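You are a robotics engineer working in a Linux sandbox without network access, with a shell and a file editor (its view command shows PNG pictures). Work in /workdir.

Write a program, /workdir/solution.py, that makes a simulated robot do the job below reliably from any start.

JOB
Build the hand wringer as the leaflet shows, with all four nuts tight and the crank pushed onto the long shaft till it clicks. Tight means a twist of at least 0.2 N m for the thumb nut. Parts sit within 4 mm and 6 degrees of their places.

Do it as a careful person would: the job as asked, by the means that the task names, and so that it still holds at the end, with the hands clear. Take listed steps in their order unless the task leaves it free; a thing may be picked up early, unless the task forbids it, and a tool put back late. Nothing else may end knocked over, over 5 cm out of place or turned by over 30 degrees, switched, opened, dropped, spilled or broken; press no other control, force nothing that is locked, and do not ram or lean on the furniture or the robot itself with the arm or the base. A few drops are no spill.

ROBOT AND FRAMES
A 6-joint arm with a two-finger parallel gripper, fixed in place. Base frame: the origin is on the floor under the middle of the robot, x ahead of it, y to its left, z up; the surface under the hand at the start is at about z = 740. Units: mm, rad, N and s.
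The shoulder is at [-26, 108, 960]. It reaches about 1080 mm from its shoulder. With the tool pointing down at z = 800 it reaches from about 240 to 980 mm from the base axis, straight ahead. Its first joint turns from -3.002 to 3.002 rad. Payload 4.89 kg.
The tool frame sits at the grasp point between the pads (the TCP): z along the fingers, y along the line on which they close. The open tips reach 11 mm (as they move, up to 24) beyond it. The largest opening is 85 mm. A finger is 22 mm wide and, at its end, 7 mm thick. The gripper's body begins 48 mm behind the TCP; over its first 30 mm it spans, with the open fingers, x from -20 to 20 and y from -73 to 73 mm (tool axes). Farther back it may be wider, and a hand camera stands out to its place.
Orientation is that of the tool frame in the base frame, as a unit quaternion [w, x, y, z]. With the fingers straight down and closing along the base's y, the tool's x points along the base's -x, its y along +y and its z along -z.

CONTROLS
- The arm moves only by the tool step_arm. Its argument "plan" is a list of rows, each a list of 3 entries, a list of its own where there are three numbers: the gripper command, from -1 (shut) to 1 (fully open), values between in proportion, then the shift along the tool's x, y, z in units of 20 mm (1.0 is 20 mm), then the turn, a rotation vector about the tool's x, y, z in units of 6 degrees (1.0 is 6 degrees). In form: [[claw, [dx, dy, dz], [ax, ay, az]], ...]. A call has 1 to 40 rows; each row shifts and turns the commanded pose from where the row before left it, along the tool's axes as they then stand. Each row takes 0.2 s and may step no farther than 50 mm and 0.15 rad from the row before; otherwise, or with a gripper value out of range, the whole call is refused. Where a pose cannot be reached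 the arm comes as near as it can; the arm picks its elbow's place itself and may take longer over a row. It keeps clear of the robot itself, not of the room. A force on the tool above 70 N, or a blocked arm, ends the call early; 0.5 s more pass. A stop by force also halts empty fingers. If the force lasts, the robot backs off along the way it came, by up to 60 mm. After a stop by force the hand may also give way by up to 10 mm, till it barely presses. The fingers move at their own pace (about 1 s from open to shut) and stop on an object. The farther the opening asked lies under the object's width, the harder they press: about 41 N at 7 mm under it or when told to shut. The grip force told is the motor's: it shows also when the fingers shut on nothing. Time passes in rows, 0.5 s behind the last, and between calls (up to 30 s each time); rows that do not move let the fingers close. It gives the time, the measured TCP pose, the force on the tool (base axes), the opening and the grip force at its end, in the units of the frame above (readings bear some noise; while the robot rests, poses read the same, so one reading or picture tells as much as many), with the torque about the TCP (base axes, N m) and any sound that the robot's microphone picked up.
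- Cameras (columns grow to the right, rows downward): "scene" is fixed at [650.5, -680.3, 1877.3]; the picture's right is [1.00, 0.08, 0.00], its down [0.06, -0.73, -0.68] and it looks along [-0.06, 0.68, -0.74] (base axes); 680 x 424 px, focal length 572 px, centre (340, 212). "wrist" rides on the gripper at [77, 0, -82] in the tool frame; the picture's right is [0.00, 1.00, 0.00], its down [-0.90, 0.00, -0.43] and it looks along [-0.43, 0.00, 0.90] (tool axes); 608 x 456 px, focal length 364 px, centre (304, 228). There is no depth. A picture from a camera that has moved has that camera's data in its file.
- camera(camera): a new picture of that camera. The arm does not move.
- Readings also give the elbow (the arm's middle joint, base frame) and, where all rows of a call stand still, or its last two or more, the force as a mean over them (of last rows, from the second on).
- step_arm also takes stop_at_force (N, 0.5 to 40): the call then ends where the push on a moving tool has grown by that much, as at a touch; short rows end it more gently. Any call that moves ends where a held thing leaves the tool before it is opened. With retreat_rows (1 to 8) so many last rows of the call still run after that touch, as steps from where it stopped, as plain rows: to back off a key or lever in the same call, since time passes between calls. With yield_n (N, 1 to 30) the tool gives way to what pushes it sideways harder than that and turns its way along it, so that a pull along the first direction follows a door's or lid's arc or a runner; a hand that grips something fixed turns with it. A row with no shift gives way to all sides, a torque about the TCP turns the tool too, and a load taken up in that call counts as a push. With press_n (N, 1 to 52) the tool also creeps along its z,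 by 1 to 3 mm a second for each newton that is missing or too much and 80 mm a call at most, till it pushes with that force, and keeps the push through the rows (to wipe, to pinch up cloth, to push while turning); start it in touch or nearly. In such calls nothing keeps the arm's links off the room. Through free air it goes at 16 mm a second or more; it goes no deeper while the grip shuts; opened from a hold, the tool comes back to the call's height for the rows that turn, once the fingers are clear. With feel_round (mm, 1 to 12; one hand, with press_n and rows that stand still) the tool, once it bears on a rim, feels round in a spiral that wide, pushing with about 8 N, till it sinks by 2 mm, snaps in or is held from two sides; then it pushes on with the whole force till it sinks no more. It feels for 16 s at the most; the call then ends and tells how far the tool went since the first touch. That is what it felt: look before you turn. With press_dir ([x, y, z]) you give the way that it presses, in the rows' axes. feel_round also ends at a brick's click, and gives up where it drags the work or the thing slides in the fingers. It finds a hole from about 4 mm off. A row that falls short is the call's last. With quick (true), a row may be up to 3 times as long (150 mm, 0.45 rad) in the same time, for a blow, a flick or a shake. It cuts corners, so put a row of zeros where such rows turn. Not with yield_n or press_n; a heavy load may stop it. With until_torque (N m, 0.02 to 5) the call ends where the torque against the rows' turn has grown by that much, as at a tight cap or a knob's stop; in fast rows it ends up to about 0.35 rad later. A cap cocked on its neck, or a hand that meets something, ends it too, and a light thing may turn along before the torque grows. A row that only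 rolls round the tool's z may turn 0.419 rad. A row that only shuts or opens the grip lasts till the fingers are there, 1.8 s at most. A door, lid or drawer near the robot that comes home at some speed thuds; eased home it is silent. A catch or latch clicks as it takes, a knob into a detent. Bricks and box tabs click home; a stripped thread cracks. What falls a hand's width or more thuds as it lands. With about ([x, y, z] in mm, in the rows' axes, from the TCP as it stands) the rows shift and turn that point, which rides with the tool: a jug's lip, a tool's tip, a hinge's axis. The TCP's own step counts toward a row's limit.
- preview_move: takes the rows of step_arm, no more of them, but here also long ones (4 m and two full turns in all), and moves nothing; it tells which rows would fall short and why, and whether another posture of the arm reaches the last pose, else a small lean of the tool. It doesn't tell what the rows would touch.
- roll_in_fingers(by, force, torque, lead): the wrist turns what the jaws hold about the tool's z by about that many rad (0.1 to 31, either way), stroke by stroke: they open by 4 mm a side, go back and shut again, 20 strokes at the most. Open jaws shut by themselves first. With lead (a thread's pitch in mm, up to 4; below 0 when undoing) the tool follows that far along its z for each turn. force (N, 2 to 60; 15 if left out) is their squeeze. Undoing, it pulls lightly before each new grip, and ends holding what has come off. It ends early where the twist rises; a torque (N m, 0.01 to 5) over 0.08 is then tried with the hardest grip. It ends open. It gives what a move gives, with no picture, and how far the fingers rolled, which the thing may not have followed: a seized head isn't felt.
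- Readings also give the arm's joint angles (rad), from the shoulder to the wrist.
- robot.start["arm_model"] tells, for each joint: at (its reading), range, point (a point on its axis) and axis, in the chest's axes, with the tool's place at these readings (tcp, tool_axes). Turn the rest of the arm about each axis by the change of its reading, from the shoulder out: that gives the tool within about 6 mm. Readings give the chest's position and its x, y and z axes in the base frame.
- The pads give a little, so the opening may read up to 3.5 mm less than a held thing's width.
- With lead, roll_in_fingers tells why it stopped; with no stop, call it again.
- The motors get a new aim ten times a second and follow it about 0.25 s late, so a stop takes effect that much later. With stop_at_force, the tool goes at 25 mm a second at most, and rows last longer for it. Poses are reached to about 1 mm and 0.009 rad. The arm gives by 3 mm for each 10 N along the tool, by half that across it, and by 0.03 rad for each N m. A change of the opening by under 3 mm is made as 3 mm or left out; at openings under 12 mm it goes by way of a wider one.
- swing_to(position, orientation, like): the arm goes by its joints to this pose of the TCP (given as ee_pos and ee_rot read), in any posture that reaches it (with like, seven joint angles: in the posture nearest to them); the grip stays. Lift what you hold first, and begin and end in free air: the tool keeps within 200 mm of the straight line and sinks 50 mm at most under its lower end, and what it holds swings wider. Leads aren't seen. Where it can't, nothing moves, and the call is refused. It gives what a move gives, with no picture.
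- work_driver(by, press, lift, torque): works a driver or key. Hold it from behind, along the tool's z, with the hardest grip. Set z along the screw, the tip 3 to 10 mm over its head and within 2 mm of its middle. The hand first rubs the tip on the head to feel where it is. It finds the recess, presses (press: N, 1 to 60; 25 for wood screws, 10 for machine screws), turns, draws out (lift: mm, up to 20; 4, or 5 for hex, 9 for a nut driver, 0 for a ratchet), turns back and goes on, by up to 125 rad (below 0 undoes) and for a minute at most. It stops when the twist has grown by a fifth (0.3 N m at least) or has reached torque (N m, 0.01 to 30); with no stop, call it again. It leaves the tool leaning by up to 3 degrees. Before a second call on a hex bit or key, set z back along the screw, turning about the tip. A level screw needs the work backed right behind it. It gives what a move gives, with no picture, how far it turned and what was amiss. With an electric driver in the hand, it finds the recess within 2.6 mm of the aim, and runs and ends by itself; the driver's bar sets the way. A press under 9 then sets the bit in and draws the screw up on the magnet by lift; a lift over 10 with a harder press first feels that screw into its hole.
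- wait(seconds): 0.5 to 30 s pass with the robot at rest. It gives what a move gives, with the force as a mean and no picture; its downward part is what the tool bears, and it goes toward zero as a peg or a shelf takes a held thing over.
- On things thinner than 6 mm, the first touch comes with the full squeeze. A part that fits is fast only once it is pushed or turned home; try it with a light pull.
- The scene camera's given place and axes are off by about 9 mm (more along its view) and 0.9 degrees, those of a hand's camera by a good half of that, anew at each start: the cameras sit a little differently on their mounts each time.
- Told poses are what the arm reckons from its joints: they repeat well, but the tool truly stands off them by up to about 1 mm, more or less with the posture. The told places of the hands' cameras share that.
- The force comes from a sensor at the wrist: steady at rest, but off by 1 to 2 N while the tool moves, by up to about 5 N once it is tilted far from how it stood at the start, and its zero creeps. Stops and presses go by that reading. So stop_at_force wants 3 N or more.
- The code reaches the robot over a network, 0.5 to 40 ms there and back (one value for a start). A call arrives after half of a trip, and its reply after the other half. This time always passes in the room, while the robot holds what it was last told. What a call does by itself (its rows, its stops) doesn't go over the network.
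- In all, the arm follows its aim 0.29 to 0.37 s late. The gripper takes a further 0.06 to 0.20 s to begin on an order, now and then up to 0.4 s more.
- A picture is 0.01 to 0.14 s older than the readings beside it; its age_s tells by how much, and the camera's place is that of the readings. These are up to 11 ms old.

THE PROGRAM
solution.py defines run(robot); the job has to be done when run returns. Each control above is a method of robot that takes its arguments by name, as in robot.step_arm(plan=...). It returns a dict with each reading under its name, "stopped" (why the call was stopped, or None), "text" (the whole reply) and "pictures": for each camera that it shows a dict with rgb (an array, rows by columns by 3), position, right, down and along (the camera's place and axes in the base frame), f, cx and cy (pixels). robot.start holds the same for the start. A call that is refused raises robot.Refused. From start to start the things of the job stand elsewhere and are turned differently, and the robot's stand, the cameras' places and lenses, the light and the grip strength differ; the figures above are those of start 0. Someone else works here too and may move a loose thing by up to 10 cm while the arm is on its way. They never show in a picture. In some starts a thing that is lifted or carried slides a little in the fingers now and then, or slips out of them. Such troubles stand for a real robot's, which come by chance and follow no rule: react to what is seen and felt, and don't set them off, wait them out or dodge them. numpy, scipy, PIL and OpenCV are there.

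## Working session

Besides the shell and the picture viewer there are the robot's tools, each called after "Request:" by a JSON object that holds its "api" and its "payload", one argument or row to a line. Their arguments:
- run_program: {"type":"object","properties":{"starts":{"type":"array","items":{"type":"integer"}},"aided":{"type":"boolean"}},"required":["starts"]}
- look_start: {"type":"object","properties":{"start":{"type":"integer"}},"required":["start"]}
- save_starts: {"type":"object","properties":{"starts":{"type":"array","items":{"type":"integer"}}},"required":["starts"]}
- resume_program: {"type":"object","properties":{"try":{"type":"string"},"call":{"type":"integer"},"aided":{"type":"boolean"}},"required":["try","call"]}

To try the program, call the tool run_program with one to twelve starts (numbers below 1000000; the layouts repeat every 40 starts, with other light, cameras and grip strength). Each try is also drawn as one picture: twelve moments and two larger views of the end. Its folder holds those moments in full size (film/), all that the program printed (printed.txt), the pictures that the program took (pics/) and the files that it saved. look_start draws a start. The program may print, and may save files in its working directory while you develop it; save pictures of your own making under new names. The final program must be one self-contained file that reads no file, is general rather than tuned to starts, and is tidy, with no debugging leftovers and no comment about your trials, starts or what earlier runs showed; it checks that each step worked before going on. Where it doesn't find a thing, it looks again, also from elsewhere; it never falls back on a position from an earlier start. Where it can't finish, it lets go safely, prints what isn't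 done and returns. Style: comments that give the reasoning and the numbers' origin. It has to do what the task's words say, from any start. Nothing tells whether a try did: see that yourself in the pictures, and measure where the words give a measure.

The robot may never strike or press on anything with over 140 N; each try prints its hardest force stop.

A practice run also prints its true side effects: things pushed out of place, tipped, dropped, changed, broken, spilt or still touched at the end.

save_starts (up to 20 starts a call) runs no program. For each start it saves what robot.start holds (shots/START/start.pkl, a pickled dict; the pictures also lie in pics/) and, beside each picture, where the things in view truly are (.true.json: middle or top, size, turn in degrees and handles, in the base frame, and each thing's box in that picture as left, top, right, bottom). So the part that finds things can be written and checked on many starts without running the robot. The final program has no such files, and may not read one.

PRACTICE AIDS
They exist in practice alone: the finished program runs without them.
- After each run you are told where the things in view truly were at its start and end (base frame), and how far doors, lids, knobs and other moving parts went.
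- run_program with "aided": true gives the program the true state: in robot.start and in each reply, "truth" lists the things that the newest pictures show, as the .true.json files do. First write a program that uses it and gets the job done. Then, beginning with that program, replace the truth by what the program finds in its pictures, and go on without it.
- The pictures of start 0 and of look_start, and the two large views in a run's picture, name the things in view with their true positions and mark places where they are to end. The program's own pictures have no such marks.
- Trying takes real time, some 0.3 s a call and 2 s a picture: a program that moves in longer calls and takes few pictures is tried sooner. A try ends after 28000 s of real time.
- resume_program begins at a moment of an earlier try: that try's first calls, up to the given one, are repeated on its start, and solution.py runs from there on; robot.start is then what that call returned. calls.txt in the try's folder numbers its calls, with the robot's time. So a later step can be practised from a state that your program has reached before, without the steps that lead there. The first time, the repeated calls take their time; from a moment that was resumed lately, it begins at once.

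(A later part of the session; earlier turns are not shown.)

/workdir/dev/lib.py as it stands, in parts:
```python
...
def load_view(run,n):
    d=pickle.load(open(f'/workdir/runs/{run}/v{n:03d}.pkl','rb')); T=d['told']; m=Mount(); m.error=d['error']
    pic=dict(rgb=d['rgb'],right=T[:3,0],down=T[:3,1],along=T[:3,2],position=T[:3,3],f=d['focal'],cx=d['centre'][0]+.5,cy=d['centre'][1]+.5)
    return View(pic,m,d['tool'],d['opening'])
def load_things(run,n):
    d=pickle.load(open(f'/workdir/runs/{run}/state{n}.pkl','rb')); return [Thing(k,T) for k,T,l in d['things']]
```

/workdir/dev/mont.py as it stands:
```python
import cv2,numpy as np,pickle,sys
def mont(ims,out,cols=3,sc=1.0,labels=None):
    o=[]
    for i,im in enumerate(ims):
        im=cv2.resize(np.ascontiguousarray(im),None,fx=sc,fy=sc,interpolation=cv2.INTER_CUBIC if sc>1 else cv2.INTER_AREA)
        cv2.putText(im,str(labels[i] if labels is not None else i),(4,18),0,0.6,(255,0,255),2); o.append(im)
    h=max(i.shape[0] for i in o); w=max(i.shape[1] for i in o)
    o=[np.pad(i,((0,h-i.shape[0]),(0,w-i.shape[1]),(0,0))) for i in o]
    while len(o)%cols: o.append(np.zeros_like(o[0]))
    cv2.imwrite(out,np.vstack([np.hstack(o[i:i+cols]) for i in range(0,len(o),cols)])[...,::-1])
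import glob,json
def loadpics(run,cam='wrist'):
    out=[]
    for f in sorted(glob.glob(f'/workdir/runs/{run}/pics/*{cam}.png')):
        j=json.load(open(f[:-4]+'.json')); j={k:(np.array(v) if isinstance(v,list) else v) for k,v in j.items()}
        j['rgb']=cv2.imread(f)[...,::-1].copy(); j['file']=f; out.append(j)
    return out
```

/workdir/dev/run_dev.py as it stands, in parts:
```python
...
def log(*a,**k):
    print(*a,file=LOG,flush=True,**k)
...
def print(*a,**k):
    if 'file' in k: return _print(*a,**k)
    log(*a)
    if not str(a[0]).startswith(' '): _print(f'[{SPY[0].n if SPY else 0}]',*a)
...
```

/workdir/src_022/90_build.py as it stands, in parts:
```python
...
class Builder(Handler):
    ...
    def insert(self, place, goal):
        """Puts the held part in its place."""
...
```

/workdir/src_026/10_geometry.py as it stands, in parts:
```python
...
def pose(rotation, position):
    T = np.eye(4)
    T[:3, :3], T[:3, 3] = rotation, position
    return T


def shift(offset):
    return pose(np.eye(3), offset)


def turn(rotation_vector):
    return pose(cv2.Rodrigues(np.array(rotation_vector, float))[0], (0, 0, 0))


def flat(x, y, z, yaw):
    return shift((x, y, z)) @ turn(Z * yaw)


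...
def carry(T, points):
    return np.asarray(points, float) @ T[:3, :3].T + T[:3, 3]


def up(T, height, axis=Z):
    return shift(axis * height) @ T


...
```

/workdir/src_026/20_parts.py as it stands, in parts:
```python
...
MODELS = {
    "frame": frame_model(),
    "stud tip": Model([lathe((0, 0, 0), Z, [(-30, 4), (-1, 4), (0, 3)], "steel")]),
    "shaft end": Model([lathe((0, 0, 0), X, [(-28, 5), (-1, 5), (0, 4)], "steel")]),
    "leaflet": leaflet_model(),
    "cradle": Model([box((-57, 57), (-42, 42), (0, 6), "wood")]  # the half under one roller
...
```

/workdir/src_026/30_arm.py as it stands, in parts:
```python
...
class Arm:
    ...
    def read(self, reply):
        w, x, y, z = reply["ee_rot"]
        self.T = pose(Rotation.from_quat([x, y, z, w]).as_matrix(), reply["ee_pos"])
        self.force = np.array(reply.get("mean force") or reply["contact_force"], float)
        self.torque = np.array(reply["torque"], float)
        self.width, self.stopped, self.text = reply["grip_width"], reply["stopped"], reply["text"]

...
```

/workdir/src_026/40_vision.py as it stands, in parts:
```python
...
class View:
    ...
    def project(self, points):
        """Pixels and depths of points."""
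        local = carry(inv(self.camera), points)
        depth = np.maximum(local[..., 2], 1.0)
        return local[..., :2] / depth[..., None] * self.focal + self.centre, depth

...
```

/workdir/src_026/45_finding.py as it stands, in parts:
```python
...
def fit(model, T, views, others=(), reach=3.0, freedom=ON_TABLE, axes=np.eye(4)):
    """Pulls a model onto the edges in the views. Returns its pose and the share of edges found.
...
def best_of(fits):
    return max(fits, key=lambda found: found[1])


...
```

View /workdir/runs/026_start52/film.png

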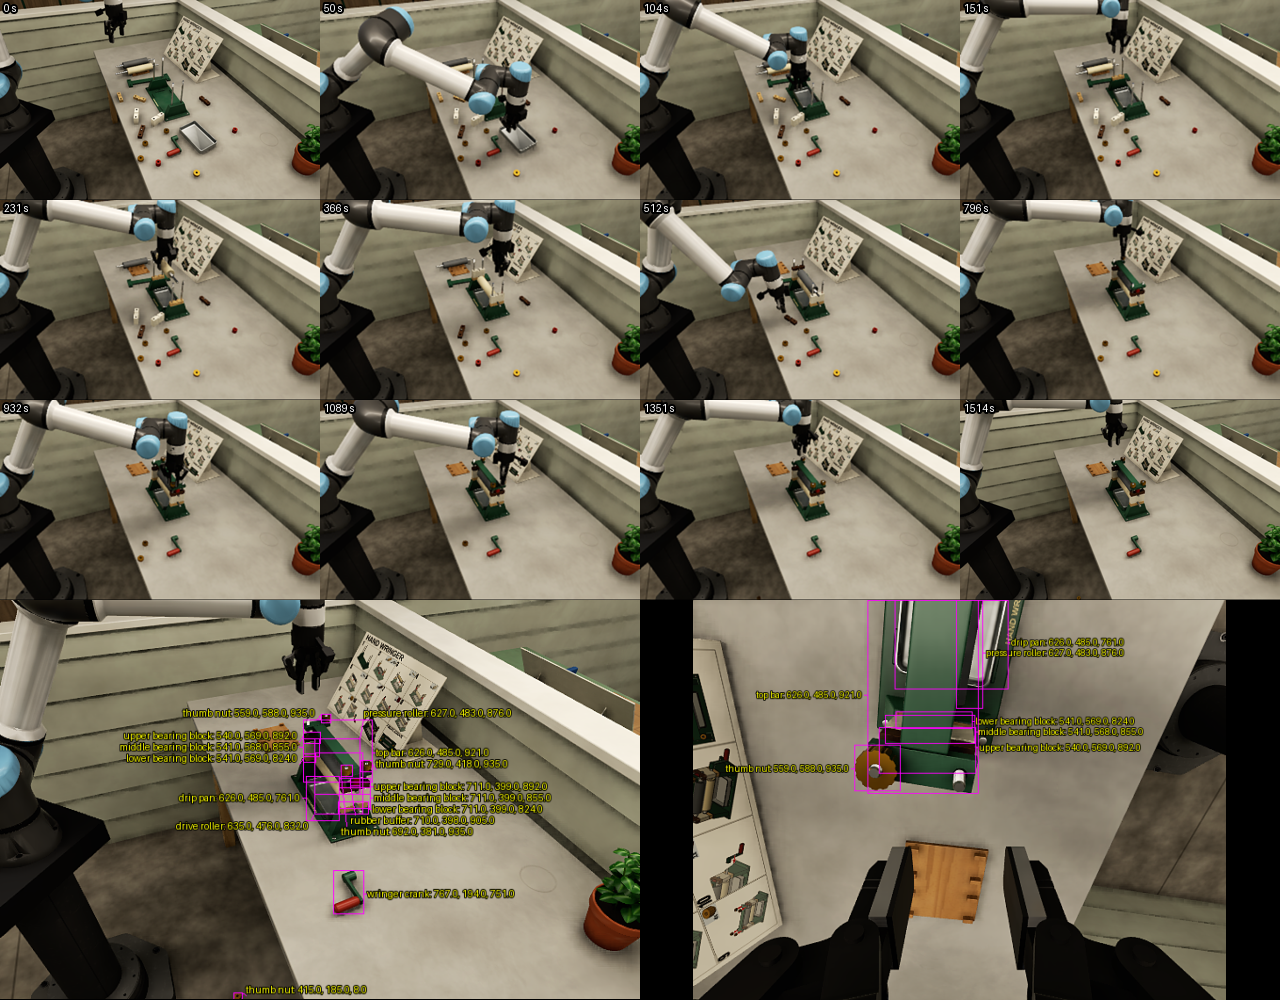

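```bash
cd /workdir && awk '{print $1,$4}' /tmp/mem.txt | awk '$2>1000' | sed -n '1p;$p'; awk '/^#512 /{p=1} p{print} /^#540 /{exit}' runs/026_start52/log.txt | cut -c1-200 | head -60; grep -h "MEASURE" runs/026_start{52,93,96,98}/log.txt | cut -c1-70 | awk '{printf "%s |", $0; if (NR%3==0) print ""}' | sed 's/   MEASURE//g' | head -50; export OMP_NUM_THREADS=1; python - <<'PY'
import sys; sys.path.insert(0,'dev')
import cv2
from mont import mont
ims=[cv2.imread(f'runs/026_start52/fit{n:03d}.jpg')[...,::-1] for n in (70,71,72,73)]
ims=[i[150:684,150:762] for i in ims]
mont(ims,'view/a.png',2)
PY
```

```text
06:31 1930
07:22 1164
#512 t1244 step 10 {'stop_at_force': 7} [525.1 553.2 966.2] F [3.8 5.4 3.7] M [-0.1   0.   -0.04] w 23.9 38.3 stopped in row 10: F err [ 1.5  0.9 -0.1] [ 0.6 -0.3  0.1]
   WIGGLE nut 1.8 19.8
#513 t1249 step 26  [525.4 553.2 965. ] F [ 3.   2.9 -0.3] M [-0.09  0.09  0.  ] w 23.9 38.6  err [1.8 0.9 0.3] [ 0.6 -0.3  0.1]
#514 t1251 step 4 {'stop_at_force': 7} [525.6 553.6 963.8] F [4.3 3.1 0.6] M [-0.12  0.01 -0.03] w 23.9 38.2  err [2.  1.3 0.2] [ 0.6 -0.4  0.1]
#515 t1253 step 8 {'stop_at_force': 7} [526.1 553.5 957.8] F [2.9 4.1 0.8] M [-0.07  0.04 -0.03] w 23.9 38.4  err [ 2.5  1.2 -0.1] [ 0.7 -0.4  0.2]
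#516 t1254 step 1  [526.1 553.6 958.4] F [ 0.5  0.8 -0.2] M [-0.11  0.06 -0.02] w 35.1 0.0  err [2.1 1.1 0.2] [ 0.5 -0.2  0.1]
#517 t1256 step 2  [526.1 553.6 958.3] F [ 0.4  0.6 -0.1] M [-0.12  0.03 -0.03] w 35.1 0.1  err [1.8 0.9 0. ] [ 0.4 -0.2  0.1]
#518 t1257 step 5  [523.7 552.7 987.4] F [ 0.4  0.9 -0.9] M [-0.08 -0.01 -0.06] w 35.1 0.0  err [ 0.1  0.4 -0.8] [ 0.6 -0.3  0.1]
#519 camera 73
      fit 73 ['nut'] 0.57 d [-0.78  0.44  5.57] [ 0.25  2.38 -0.55]
#520 t1261 step 17  [ 524.8  534.2 1128.5] F [1.  0.5 0.8] M [-0.1   0.18 -0.03] w 35.1 0.1  err [ 0.2 -0.4 -0.7] [ 0.1 -0.1  0.1]
#521 camera 74
#522 t1266 step 19  [ 506.6  552.5 1128.6] F [ 0.8 -0.1  0.4] M [0.03 0.15 0.01] w 35.1 0.0  err [ 0.5 -0.2 -0.6] [ 0.1 -0.1  0.2]
#523 camera 75
   check front left nut [-1.3  0.9  0.3] [ 1.8  0.5 -0.1] 0.56 views 3
#524 t1274 step 36  [523.9 552.4 987.1] F [0.5 0.3 0.3] M [-0.05  0.05  0.01] w 35.1 0.1  err [ 0.9  0.7 -0.5] [ 0.2 -0.  -0. ]
#525 t1276 step 9 {'stop_at_force': 8} [523.7 552.3 962.1] F [0.6 0.3 1.3] M [-0.03  0.08  0.02] w 35.1 0.0  err [ 0.7  0.7 -0.5] [ 0.2 -0.  -0. ]
#526 t1278 step 1  [523.7 552.3 962.4] F [0.6 0.2 1.6] M [0.01 0.06 0.01] w 21.3 0.1  err [ 0.7  0.6 -0.2] [ 0.2 -0.  -0. ]
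#527 t1281 step 15 {'until_torque': np.float64(0.36)} [523.4 551.9 962.1] F [0.6 0.5 0.7] M [-0.07  0.08  0.01] w 21.3 0.0 heard: thud, thud, thud, thud err [ 0.5  0.3 -0.5] [-0.1  0.1  0.1]
#528 t1283 step 1  [523.4 551.9 962.1] F [0.9 0.6 0.5] M [-0.07  0.14  0.01] w 35.9 0.1  err [ 0.4  0.3 -0.4] [ 0.1 -0.4  0.1]
#529 t1286 step 15  [522.9 551.6 961.3] F [0.4 0.2 0.6] M [-0.04  0.06  0.01] w 35.9 0.0  err [ 0.   0.1 -0.4] [-0.2 -0.  -0. ]
#530 t1287 step 1  [522.9 551.6 961.4] F [0.6 0.5 0.8] M [-0.13  0.09  0.01] w 21.3 0.1  err [ 0.   0.1 -0.2] [-0.2 -0.  -0. ]
#531 t1291 step 15 {'until_torque': np.float64(0.35)} [523.1 551.7 961.3] F [ 0.5 -0.5  0.9] M [0.08 0.07 0.01] w 21.3 0.0  err [ 0.2  0.2 -0.4] [-0.  -0.2 -0.1]
#532 t1292 step 1  [523.1 551.7 961.3] F [ 0.3 -0.1  0.6] M [-0.02  0.05  0.02] w 35.9 0.1  err [ 0.2  0.1 -0.3] [-0.  -0.2 -0. ]
#533 t1296 step 15  [523.6 551.8 960.3] F [1.5 0.  0.3] M [0.   0.22 0.01] w 35.9 0.1  err [ 0.7  0.3 -0.4] [ 0.1  0.2 -0. ]
#534 t1297 step 1  [523.5 551.8 960.3] F [0.8 0.5 0.3] M [-0.13  0.12 -0.01] w 21.3 0.0  err [ 0.5  0.2 -0.4] [ 0.1 -0.2 -0. ]
#535 t1301 step 15 {'until_torque': np.float64(0.37)} [523.4 551.7 960.4] F [0.7 0.8 0.8] M [-0.1  0.1  0. ] w 21.3 0.1  err [ 0.5  0.2 -0.3] [-0.   0.   0.1]
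#536 t1302 step 1  [523.4 551.7 960.4] F [0.6 0.5 0.8] M [-0.08  0.09  0.  ] w 35.9 0.2  err [ 0.4  0.2 -0.3] [-0.   0.   0.1]
#537 t1305 step 15  [523.7 551.8 959.6] F [0.1 0.5 0.8] M [-0.07  0.02  0.01] w 35.9 0.1  err [ 0.7  0.3 -0.2] [ 0.2  0.1 -0. ]
#538 t1307 step 1  [523.7 551.8 959.7] F [0.1 0.2 0.7] M [-0.07  0.01  0.01] w 21.3 0.1  err [ 0.6  0.2 -0.1] [ 0.2  0.1 -0. ]
#539 t1310 step 15 {'until_torque': np.float64(0.35)} [523.3 551.7 959.9] F [0.7 0.7 0.3] M [-0.08  0.1   0.01] w 21.3 0.1  err [0.4 0.2 0.1] [-0.2  0.   0.1]
#540 t1312 step 1  [523.3 551.7 959.9] F [0.6 0.7 0.4] M [-0.1   0.09  0.01] w 36.5 0.0  err [0.3 0.2 0.1] [-0.2  0.   0.1]
 pan [0.7 0.  1.4] [0.5 0.1 0.4] 0.83 | lower block [-0.7 -0.8  0.1] [-0.2 -0.7  0.4] 0.83 | lower block [-0.7 -0.5  0.4] [-0.1 -0.6  0.1] 0.83 |
 drive roller [ 2.4  0.3 -0.3] [ 0.  -0.1 -0.4] 0.74 | middle block [ 0.1 -0.5 -0.5] [-0.1 -0.2  0.5] 0.78 | middle block [-0.4  0.3 -0.5] [-0.1 -0.2  0.3] 0.84 |
 pressure roller [0.7 0.5 0.4] [ 0.1 -0.2 -0.1] 0.86 | upper block [-1.7 -0.1  1.3] [ 0.1 -1.   0.2] 0.81 | upper block [-1.1  0.1  1.1] [ 0.  -0.4 -0. ] 0.81 |
 buffer [-1.   0.4  0.2] [-0.  -0.7  0. ] 0.83 | buffer [-1.  -0.6  0.8] [-0.1  0.2  0. ] 0.84 | buffer [-1.  -0.6  0.3] [-0.2 -0.4  0. ] 0.83 |
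 top bar [ 0.3 -0.4  0.6] [-0.  -0.3  0.1] 0.82 | nut [-0.4 -0.5 -0.3] [-0.  -0.5  0. ] 0.8 | nut [-0.4 -0.1  0.1] [ 0.  0. -0.] 0.82 |
 nut [-0.8  0.1  0.1] [ 0.  -0.2  0. ] 0.83 | nut [ 8.2  0.3 -6.2] [ 0.1 18.8 -0. ] 0.62 | nut [ 3.  -0.1 -4.9] [ 0.  11.8 -0. ] 0.67 |
 buffer [-0.4  0.   0.7] [ 0.   0.2 -0. ] 0.72 | pan [-0.7  1.   1.9] [-0.6  0.3 -0.1] 0.77 | lower block [ 0.2 -0.5 -0.2] [0.1 0.1 0. ] 0.85 |
 lower block [-0.1 -0.4 -0. ] [ 0.1  0.1 -0.2] 0.84 | drive roller [ 0.5 -0.1 -0.5] [-0.   0.2 -0.1] 0.71 | middle block [ 0.1 -0.3 -0.6] [ 0.1 -0.1 -0.1] 0.79 |
 middle block [ 0.2 -0.6  5.5] [ 0.1 -0.1 -0.2] 0.79 | pressure roller [ 0.  -0.3  0.3] [-0.   0.1 -0.1] 0.83 | upper block [-0.8  0.3  0.8] [ 0.  -0.6  0.1] 0.82 |
 upper block [-0.5  0.5  0.8] [-0.  -0.4 -0.1] 0.83 | buffer [-0.5  0.   0.6] [-0.1 -0.5 -0. ] 0.83 | buffer [-0.7 -0.2  0.4] [-0.  -0.5  0. ] 0.84 |
 top bar [-0.4  0.4  1. ] [ 0.1  0.3 -0.1] 0.8 | nut [ 0.1 -0.4 -0.8] [-0.1 -0.7 -0. ] 0.82 | nut [-5.7 -0.3  1.4] [ -0.  -32.4   0. ] 0.66 |
 nut [-0.2  0.1 -0.1] [-0.  0.  0.] 0.68 | nut [-0.5  0.6  0.1] [ 0.  0. -0.] 0.8 | nut [-0.5  0.2 -0.2] [-0.  -0.3  0. ] 0.79 |
 nut [-2.5 -0.2 -0.7] [ -0.  -29.6  -0. ] 0.63 | nut [-3.1  0.1  2.1] [-0.  -3.5  0. ] 0.64 | nut [ 7.8  0.5 -5.4] [ 0.  17.1  0.1] 0.65 |
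 nut [ 3.5 -0.1 -5.6] [-0.  12.8 -0. ] 0.68 | upper block [-0.9 -0.9  0.4] [-0.   0.1  0.1] 0.78 | pan [ 0.5 -0.5 -0.6] [ 0.2  0.3 -0.1] 0.75 |
 lower block [-0.5 -1.1  0.4] [-0.1 -0.2 -0. ] 0.86 | lower block [ 0.4 -0.6  0.6] [-0.1 -0.2 -0. ] 0.85 | drive roller [-0.2 -0.3  0.1] [-0.   0.2 -0.1] 0.8 |
 middle block [-0.1 -0.5 -0.1] [ 0.  -0.2  0.2] 0.86 | middle block [-0.6 -0.9 -0.1] [ 0.  -0.1  0. ] 0.85 | pressure roller [-0.2 -0.5  0.1] [-0.1 -0.  -0.1] 0.86 |
 upper block [-0.3 -1.6  0.9] [-0.2 -0.4 -0.4] 0.8 | upper block [-0.2  0.1  0.2] [-0.1 -0.8  0.1] 0.8 | upper block [ 0.8 -0.4  7.8] [0.  6.7 0. ] 0.78 |
 buffer [-0.3 -0.2  0.2] [-0.1 -0.4  0. ] 0.84 | buffer [ 0.2 -1.3  0.6] [-0.3 -0.5 -0. ] 0.84 | top bar [-0.3  0.2  0.5] [ 0.1  0.1 -0.1] 0.84 |
 nut [-0.2 -1.2 -0.3] [-0.1 -0.5  0. ] 0.83 | nut [-0.1 -0.6 -0.1] [-0.  -0.3  0. ] 0.81 | nut [-5.5 -0.9  1.7] [ -0.1 -30.2  -0. ] 0.65 |
 nut [ 0.1 -0.2 -0.1] [ 0.  -0.1  0. ] 0.73 | nut [-5.9 -0.7  2.8] [ -0.  -29.2   0. ] 0.69 | nut [ 0.3 -0.3 -0. ] [0.  0.1 0. ] 0.71 |
 nut [-3.6 -0.5  1.2] [ -0.1 -27.2   0. ] 0.65 | nut [-0.3 -0.2  0. ] [ 0.  -0.1 -0. ] 0.7 | nut [-4.9 -0.8  1.6] [ -0.1 -31.2   0. ] 0.66 |
 nut [ 0.3 -0.2 -0.2] [-0.  -0.3 -0. ] 0.73 | nut [-5.1 -0.8  1. ] [ -0.1 -31.9   0. ] 0.63 | pan [-0.3  0.4  0.4] [ 0.  -0.3 -0.1] 0.79 |
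 lower block [-0.4  0.4  0.5] [ 0.  -0.4  0.1] 0.85 | lower block [-0.3  0.2  0.6] [ 0.  -0.4 -0. ] 0.86 | drive roller [ 2.7  0.3 -0. ] [ 0.1 -0.2 -0.1] 0.71 |
 middle block [-0.7  0.1  0.3] [-0.3 -0.3  0.5] 0.82 | middle block [-0.4  0.7 -0.1] [ 0.  -0.3 -0.2] 0.79 | middle block [-0.3  0.1 -0.3] [-0.1 -0.2  0.1] 0.84 |
 pressure roller [-0.2  0.2  0.1] [ 0.   0.1 -0. ] 0.84 | upper block [0.2 0.  0.2] [ 0.   1.7 -0.1] 0.81 | upper block [-0.7 -0.2  0.6] [ 0.  -0.2 -0.4] 0.81 |
 upper block [0.  0.1 0.3] [ 0.1 -0.  -0.2] 0.81 | upper block [-0.8  0.4  0.5] [ 0.1  0.  -0. ] 0.79 | buffer [-0.3  0.7  0.1] [-0.   0.4  0.2] 0.85 |
 buffer [-0.1  0.2  0.6] [-0.   0.3  0. ] 0.85 | buffer [-0.3  0.5  0.1] [-0.   0.3  0.1] 0.86 | buffer [0.1 0.1 0.2] [0.  0.3 0. ] 0.85 |
 buffer [-0.1  0.3 -0. ] [-0.   0.3  0.1] 0.86 | buffer [0.3 0.2 0.6] [-0.   0.3  0. ] 0.86 | buffer [0.1 0.3 0.5] [-0.   0.2  0.1] 0.86 |
 buffer [-0.3 -0.3  0.5] [ 0.   0.2 -0. ] 0.85 | buffer [0.1 0.  0.4] [0.  0.3 0. ] 0.86 | buffer [0.1 0.8 0.5] [0.  0.3 0.2] 0.86 |
 buffer [-0.3  0.6  0.1] [-0.   0.3  0.2] 0.85 | buffer [-0.3  0.5  0.4] [-0.   0.3  0.1] 0.85 | buffer [-0.2  0.   0.4] [-0.   0.3 -0. ] 0.86 |
 buffer [-0.4  0.3  0.1] [0.  0.3 0. ] 0.85 | buffer [-0.1  0.4  0.3] [0.  0.2 0.1] 0.86 | buffer [-0.2  0.2  0.2] [-0.   0.3  0.1] 0.85 |
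 buffer [-0.3  0.7  0.4] [-0.   0.4  0.1] 0.85 | buffer [ 0.3 -0.1  0.6] [-0.   0.3 -0. ] 0.86 | buffer [-0.4 -0.4  0.2] [ 0.   0.3 -0.1] 0.86 |
 buffer [ 0.  -0.1  0.5] [ 0.   0.3 -0. ] 0.85 | buffer [-0.2  0.1  0.3] [-0.   0.4  0. ] 0.85 | buffer [-0.4  0.1  0.2] [-0.   0.3  0. ] 0.86 |
 buffer [-0.2  0.4  0.1] [-0.   0.3  0. ] 0.85 | buffer [-0.3  0.2  0.2] [0.  0.3 0.1] 0.86 | buffer [0.1 0.4 0.5] [-0.   0.3  0.1] 0.85 |
 buffer [-0.4  0.1  0.1] [0.  0.4 0.1] 0.85 | buffer [-0.2  0.2  0.3] [-0.   0.3  0. ] 0.86 | buffer [-0.6  0.9  0.3] [-0.   0.3  0.2] 0.85 |
 buffer [-0.3  0.4  0.4] [0.  0.3 0.1] 0.86 | buffer [-0.4 -0.1  0.2] [-0.   0.3 -0. ] 0.86 | buffer [-0.3 -0.1  0.2] [ 0.   0.2 -0. ] 0.86 |
 buffer [0.2 0.4 0.5] [-0.   0.2  0. ] 0.85 | buffer [0.2 0.5 0.6] [0.  0.3 0.1] 0.85 | buffer [-0.3  0.1  0.4] [-0.   0.3  0. ] 0.86 |
 buffer [ 1.5  0.3 -2.1] [-0.  -5.2 -0. ] 0.75 | buffer [-0.  -0.  -0.1] [ 0.  -0.7 -0. ] 0.85 | buffer [-0.7  0.5  0.2] [ 0.1 -0.3  0. ] 0.84 |
 top bar [-0.5 -0.  -0.1] [ 0.   0.3 -0.2] 0.86 | nut [-0.1 -0.1 -0.5] [-0.  -0.4  0. ] 0.83 | nut [-0.5 -0.2 -0.3] [ 0.  -0.2  0. ] 0.82 |
 nut [ 0.2  0.  -0. ] [ 0.  -0.2 -0. ] 0.82 | nut [ 0.3  0.1 -0.5] [ 0.  -0.3 -0. ] 0.82 | nut [-0.1 -0.1 -0.7] [ 0.1 -0.5 -0. ] 0.82 |
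 crank [ 0.3 -0.  -0.3] [-0.  -0.6  0.1] 0.83 |
```

View /workdir/view/a.png

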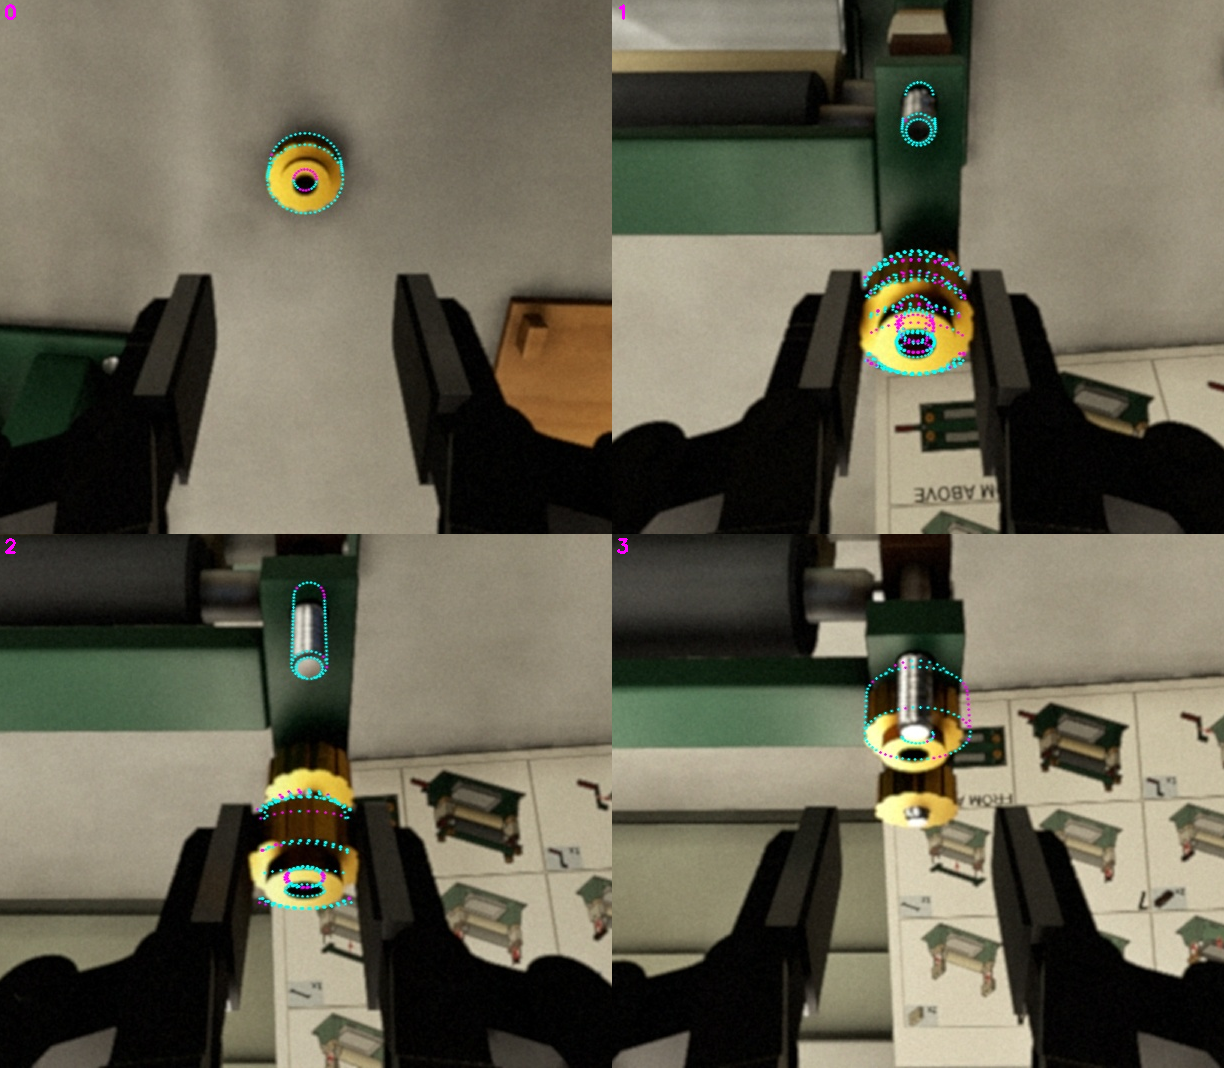

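```bash
cd /workdir && export OMP_NUM_THREADS=1; awk '/^#387 /{p=1} p{print} /^#396 /{exit}' runs/026_start96/log.txt | cut -c1-190; echo; awk '/^#1053 /{p=1} p{print} /^#1078 /{exit}' runs/026_start98/log.txt | cut -c1-170; echo; grep -n "looked for \['buffer'\]" runs/026_start98/log.txt | head -2;  awk '/^#400 /{p=1} p{print} /^#422 /{exit}' runs/026_start98/log.txt | cut -c1-150 | grep -v "^#.*step"
```

```text
#387 camera 74
looked for ['nut'] pics 72 74 found [('nut', [190.0, -114.0, 16.0], 180)] missing []
  TAKE nut [ 190. -114.   16.] lean 0 across [1. 0. 0.] cost 0.0
#388 t940 step 18  [690.8 309.9 819.6] F [-0.2  0.7 -1.9] M [-0.2  -0.23 -0.02] w 37.7 0.1  err [ 0.2 -0.1  0.1] [ 0.   0.1 -0.1]
#389 camera 75
      fit 75 ['nut'] 0.83 d [-0.22 -0.57 -0.22] [ 1.22  0.   -1.23]
      fit 75 ['nut'] 0.84 d [-0.21 -0.3  -0.21] [-2.12 -0.    2.13]
      fit 75 ['crank'] 0.79 d [ 0.32 -0.46  0.31] [-0.26 -0.    0.26]
      fit 75 ['nut'] 0.75 d [-0.19 -0.63 -0.19] [ 2.82  0.   -2.83]
#390 t942 step 5  [715.1 290.4 787.3] F [ 0.5  0.6 -2. ] M [-0.23 -0.17 -0.08] w 37.7 0.0  err [-0.1  0.3 -0.3] [ 0.   0.2 -0.1]
#391 t944 step 10 {'stop_at_force': 8} [733.7 279.6 765.9] F [-0.6  0.6 -2. ] M [-0.19 -0.23 -0.01] w 37.7 0.1  err [ 0.3  0.4 -0.4] [ 0.   0.2 -0.1]
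#392 t946 step 1  [733.5 279.8 765.8] F [-0.5  0.9 -1. ] M [-0.16 -0.17 -0.08] w 16.9 0.0  err [ 0.1  0.4 -0.5] [0.1 0.2 0. ]
#393 t948 step 3  [733.6 279.8 765.8] F [-0.2  0.7 -1.6] M [-0.15 -0.18 -0.06] w 16.9 0.1  err [ 0.2  0.4 -0.4] [0.1 0.2 0. ]
#394 t949 step 1  [733.5 279.8 765.8] F [-0.2  0.6 -1.7] M [-0.17 -0.14 -0.09] w 37.7 0.0  err [ 0.1  0.3 -0.4] [0.  0.2 0. ]
#395 t951 step 8  [688.  306.1 819.5] F [-0.8  0.2 -2.3] M [-0.17 -0.29 -0.02] w 37.7 0.1  err [ 0.1 -0.2  0.1] [0.1 0.1 0.1]
Trying again, since the fingers did not get hold of the nut.
===== back left nut
#396 t960 step 38  [736.  290.4 973.5] F [-0.   0.5  0.1] M [-0.01 -0.03  0.  ] w 85.3 0.1  err [ 0.4 -0.  -0.2] [-0.  -0.4 -0.1]

#1053 camera 162
looked for ['nut'] pics 160 162 found [('nut', [132.0, 112.0, 16.0], 180)] missing []
  TAKE nut [132. 112.  16.] lean 0 across [1. 0. 0.] cost 0.0
#1054 t2324 step 40  [ 739.8  191.4 1002.1] F [-0.2  0.5  0.3] M [-0.07  0.01 -0.04] w 37.4 0.0  #1055 t2332 step 35  [865.8 460.2 841.4] F [-0.2  0.1  0.6] M [-0.02 -0.0
#1056 camera 163
      fit 163 ['nut'] 0.79 d [ 0.05  0.03 -0.  ] [ 0.39 -0.01  3.7 ]
#1057 t2334 step 5  [866.7 465.  797. ] F [-0.   0.3  0.1] M [-0.06 -0.02 -0.01] w 37.4 0.0  err [ 0.1 -0.1  0. ] [-0.1 -0.1  0.2]
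#1058 t2336 step 10 {'stop_at_force': 8} [868.1 468.1 766.3] F [-0.3  0.4  0.5] M [-0.1  -0.05 -0.02] w 37.4 0.1  err [ 0.3  0.1 -0.7] [-0.1 -0.1  0.2]
#1059 t2338 step 1  [868.1 468.1 766.4] F [-0.4  0.4  0.7] M [-0.06  0.01 -0.01] w 25.9 26.3  err [ 0.2  0.1 -0.5] [-0.1 -0.1  0.1]
#1060 t2339 step 3  [868.1 468.1 766.4] F [-0.3  0.4  0.9] M [-0.08 -0.04 -0.01] w 25.9 26.0  err [ 0.2  0.1 -0.4] [-0.1 -0.1  0. ]
#1061 t2341 step 8  [868.2 468.  801.1] F [-0.3  0.3 -1. ] M [-0.07 -0.03 -0.03] w 25.9 26.5  err [ 0.4 -0.1 -0.9] [0.1 0.1 0.1]
set down nut [ 200. -125.]
#1062 t2352 step 40  [ 744.4  245.3 1001.6] F [-0.1  0.4 -0.2] M [-0.08 -0.02 -0.01] w 25.9 26.3  #1063 t2359 step 29  [751.3 253.7 801.6] F [ 0.1  0.5 -0.1] M [-0.11  0.
#1064 camera 164
      fit 164 ['nut'] 0.78 d [ 0.31  0.1  -0.51] [ 0.02 -0.34 -0.01]
      fit 164 ['nut'] 0.78 d [ 0.69  0.13 -0.9 ] [ 0.02 -1.   -0.01]
   MEASURE nut [ 0.3  0.1 -0.5] [ 0.  -0.3 -0. ] 0.82
#1065 t2361 step 7 {'stop_at_force': 6} [751.4 253.4 773.8] F [-0.2  0.2  0. ] M [-0.1  -0.08 -0.01] w 25.9 26.2  err [ 0.4 -0.1 -0.1] [-0.1 -0.  -0.1]
#1066 t2364 step 13 {'stop_at_force': 4} [751.5 253.7 766.2] F [-0.3  0.2  0.3] M [-0.04 -0.05  0.  ] w 25.9 26.1 stopped in row 11: F err [ 0.5  0.2 -0. ] [-0.1 -0.  -0.
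#1067 t2365 step 1  [751.5 253.7 766.3] F [-0.3  0.1  0.4] M [-0.06 -0.04  0.  ] w 38.2 0.0  err [0.4 0.2 0. ] [-0.1  0.  -0.1]
#1068 t2366 step 2  [751.5 253.7 766.3] F [-0.3  0.1  0.4] M [-0.03 -0.03  0.  ] w 38.2 0.0  err [0.4 0.1 0. ] [-0.1  0.  -0.1]
#1069 t2368 step 6  [752.9 250.1 810.7] F [-0.3  0.  -0.3] M [-0.02 -0.04 -0.04] w 38.2 0.1  err [-0.2  0.3 -0.3] [-0.1  0.  -0.1]
  TAKE nut [ 200. -125.   16.] lean 0 across [1. 0. 0.] cost 0.0
#1070 t2376 step 34  [806.9 207.6 819.4] F [-0.4 -0.1 -0.1] M [ 0.01 -0.06 -0.11] w 38.2 0.1  err [ 0.4  0.  -0.2] [ 0.3  0.  -0.1]
#1071 camera 165
      fit 165 ['nut'] 0.79 d [-0.05  1.32 -0.05] [ 1.79  0.01 -1.77]
#1072 t2378 step 6  [783.9 230.2 787.8] F [-0.2 -0.2 -0.4] M [ 0.   -0.07 -0.12] w 38.2 0.0  err [-0.1 -0.1 -0. ] [ 0.1 -0.  -0. ]
#1073 t2380 step 10 {'stop_at_force': 8} [767.4 243.1 766.8] F [-0.1 -0.2 -0. ] M [ 0.04 -0.04 -0.11] w 38.2 0.0  err [ 0.2 -0.   0.2] [ 0.1 -0.  -0. ]
#1074 t2382 step 1  [767.9 242.7 767.2] F [ 0.1 -0.6  0.8] M [ 0.02  0.01 -0.1 ] w 12.2 0.0 stopped in row 1: the held thing left the tool; the commanded pose is now the 
#1075 t2383 step 3  [768.  242.7 767. ] F [-0.3 -0.4 -0.1] M [ 0.   -0.06 -0.11] w 16.6 0.0  err [ 0.  0. -0.] [0. 0. 0.]
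#1076 t2384 step 1  [768.  242.7 767. ] F [-0.4 -0.4 -0.2] M [ 0.03 -0.09 -0.14] w 37.1 0.1  err [ 0.  0. -0.] [0. 0. 0.]
#1077 t2386 step 7  [809.6 211.2 819.5] F [-0.8  0.   0.1] M [ 0.   -0.06 -0.1 ] w 37.1 0.0  err [ 0.1  0.1 -0.1] [ 0.1 -0.  -0. ]
Trying again, since the fingers did not get hold of the nut.
===== front left nut
#1078 t2391 step 18  [734.3 277.9 974.6] F [ 0.   0.1 -0.2] M [ 0.02  0.01 -0.05] w 85.3 0.0  err [-0.2  0.1  0.3] [ 0.1  0.1 -0.1]

423:looked for ['buffer'] pics 46 48 found [('buffer', [15.0, -191.0, 11.0], 90)] missing []
957:looked for ['buffer'] pics 102 104 found [('buffer', [18.0, -161.0, 11.0], 90)] missing []
  TAKE buffer [  25. -160.   11.] lean 0 across [1. 0. 0.] cost 0.0
#402 camera 65
      fit 65 ['buffer'] 0.82 d [0.46 0.45 0.  ] [-0.    0.    0.03]
set down buffer [  25. -160.]
#409 camera 66
      fit 66 ['buffer'] 0.82 d [0.14 0.02 0.39] [0.   0.29 0.02]
      fit 66 ['buffer'] 0.82 d [-0.05  0.02  0.6 ] [0.   0.75 0.02]
   MEASURE buffer [0.1 0.  0.4] [0.  0.3 0. ] 0.86
  TAKE buffer [  25. -160.   11.] lean 0 across [1. 0. 0.] cost 0.0
#416 camera 67
      fit 67 ['buffer'] 0.83 d [0.44 0.69 0.  ] [-0.    0.    0.08]
set down buffer [  25. -160.]
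```

```bash
cd /workdir && export OMP_NUM_THREADS=1; cat > dev/t43.py <<'PY'
from lib import *
import re
FLIP=up(turn(X*np.pi),16); ims=[]
for run in ('026_start52','026_start93','026_start96','026_start98'):
    L=open(f'/workdir/runs/{run}/log.txt').read()
    F=[t.T for t in load_things(run,0) if t.kind=='frame'][0]
    for m in re.finditer(r"looked for \['nut'\] pics (\d+) (\d+) found \[\('nut', \[([^]]*)\], (\d+)\)",L):
        a,b=int(m[1]),int(m[2]); p=np.array(eval(m[3])); T=flat(*carry(F,p)[:2],F[2,3],0)
        vs=[load_view(run,n) for n in range(a,b+2)]; out=[]
        for views in (vs[:-1],vs[-1:]):
            r=[best_of(fit(MODELS['nut'],shift(o)@P,views,(),3.0,axes=pose(P[:3,:3].T,(0,0,0))) for o in ((0,0,0),(2,2,0),(-2,-2,0))) for P in (T,T@FLIP)]
            out.append(f'up {r[0][1]:.2f} inv {r[1][1]:.2f}')
        print(len(ims),run,a,m[4],out)
        row=[]
        for v in (vs[1],vs[-1]):
            c=np.clip(v.project(carry(T,Z*8))[0].astype(int),50,(557,405)); row.append(cv2.resize(v.rgb[c[1]-50:c[1]+50,c[0]-50:c[0]+50],None,fx=2,fy=2,interpolation=cv2.INTER_CUBIC))
        ims.append(np.hstack(row))
mont(ims,'/workdir/view/a.png',4)
PY
cd dev; python t43.py
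```

```text
0 026_start52 63 0 ['up 0.81 inv 0.61', 'up 0.72 inv 0.42']
1 026_start52 67 0 ['up 0.75 inv 0.67', 'up 0.67 inv 0.70']
2 026_start93 52 0 ['up 0.74 inv 0.71', 'up 0.64 inv 0.75']
3 026_start93 59 0 ['up 0.71 inv 0.73', 'up 0.66 inv 0.70']
4 026_start93 70 0 ['up 0.81 inv 0.59', 'up 0.81 inv 0.57']
5 026_start93 74 0 ['up 0.82 inv 0.62', 'up 0.78 inv 0.54']
6 026_start93 84 180 ['up 0.71 inv 0.76', 'up 0.65 inv 0.72']
7 026_start93 88 0 ['up 0.75 inv 0.70', 'up 0.66 inv 0.65']
8 026_start96 72 180 ['up 0.73 inv 0.76', 'up 0.69 inv 0.75']
9 026_start96 76 0 ['up 0.79 inv 0.77', 'up 0.70 inv 0.80']
10 026_start96 83 0 ['up 0.79 inv 0.76', 'up 0.60 inv 0.59']
11 026_start98 160 180 ['up 0.48 inv 0.65', 'up 0.67 inv 0.78']
12 026_start98 166 0 ['up 0.80 inv 0.77', 'up 0.67 inv 0.76']
13 026_start98 170 0 ['up 0.85 inv 0.61', 'up 0.83 inv 0.50']
```

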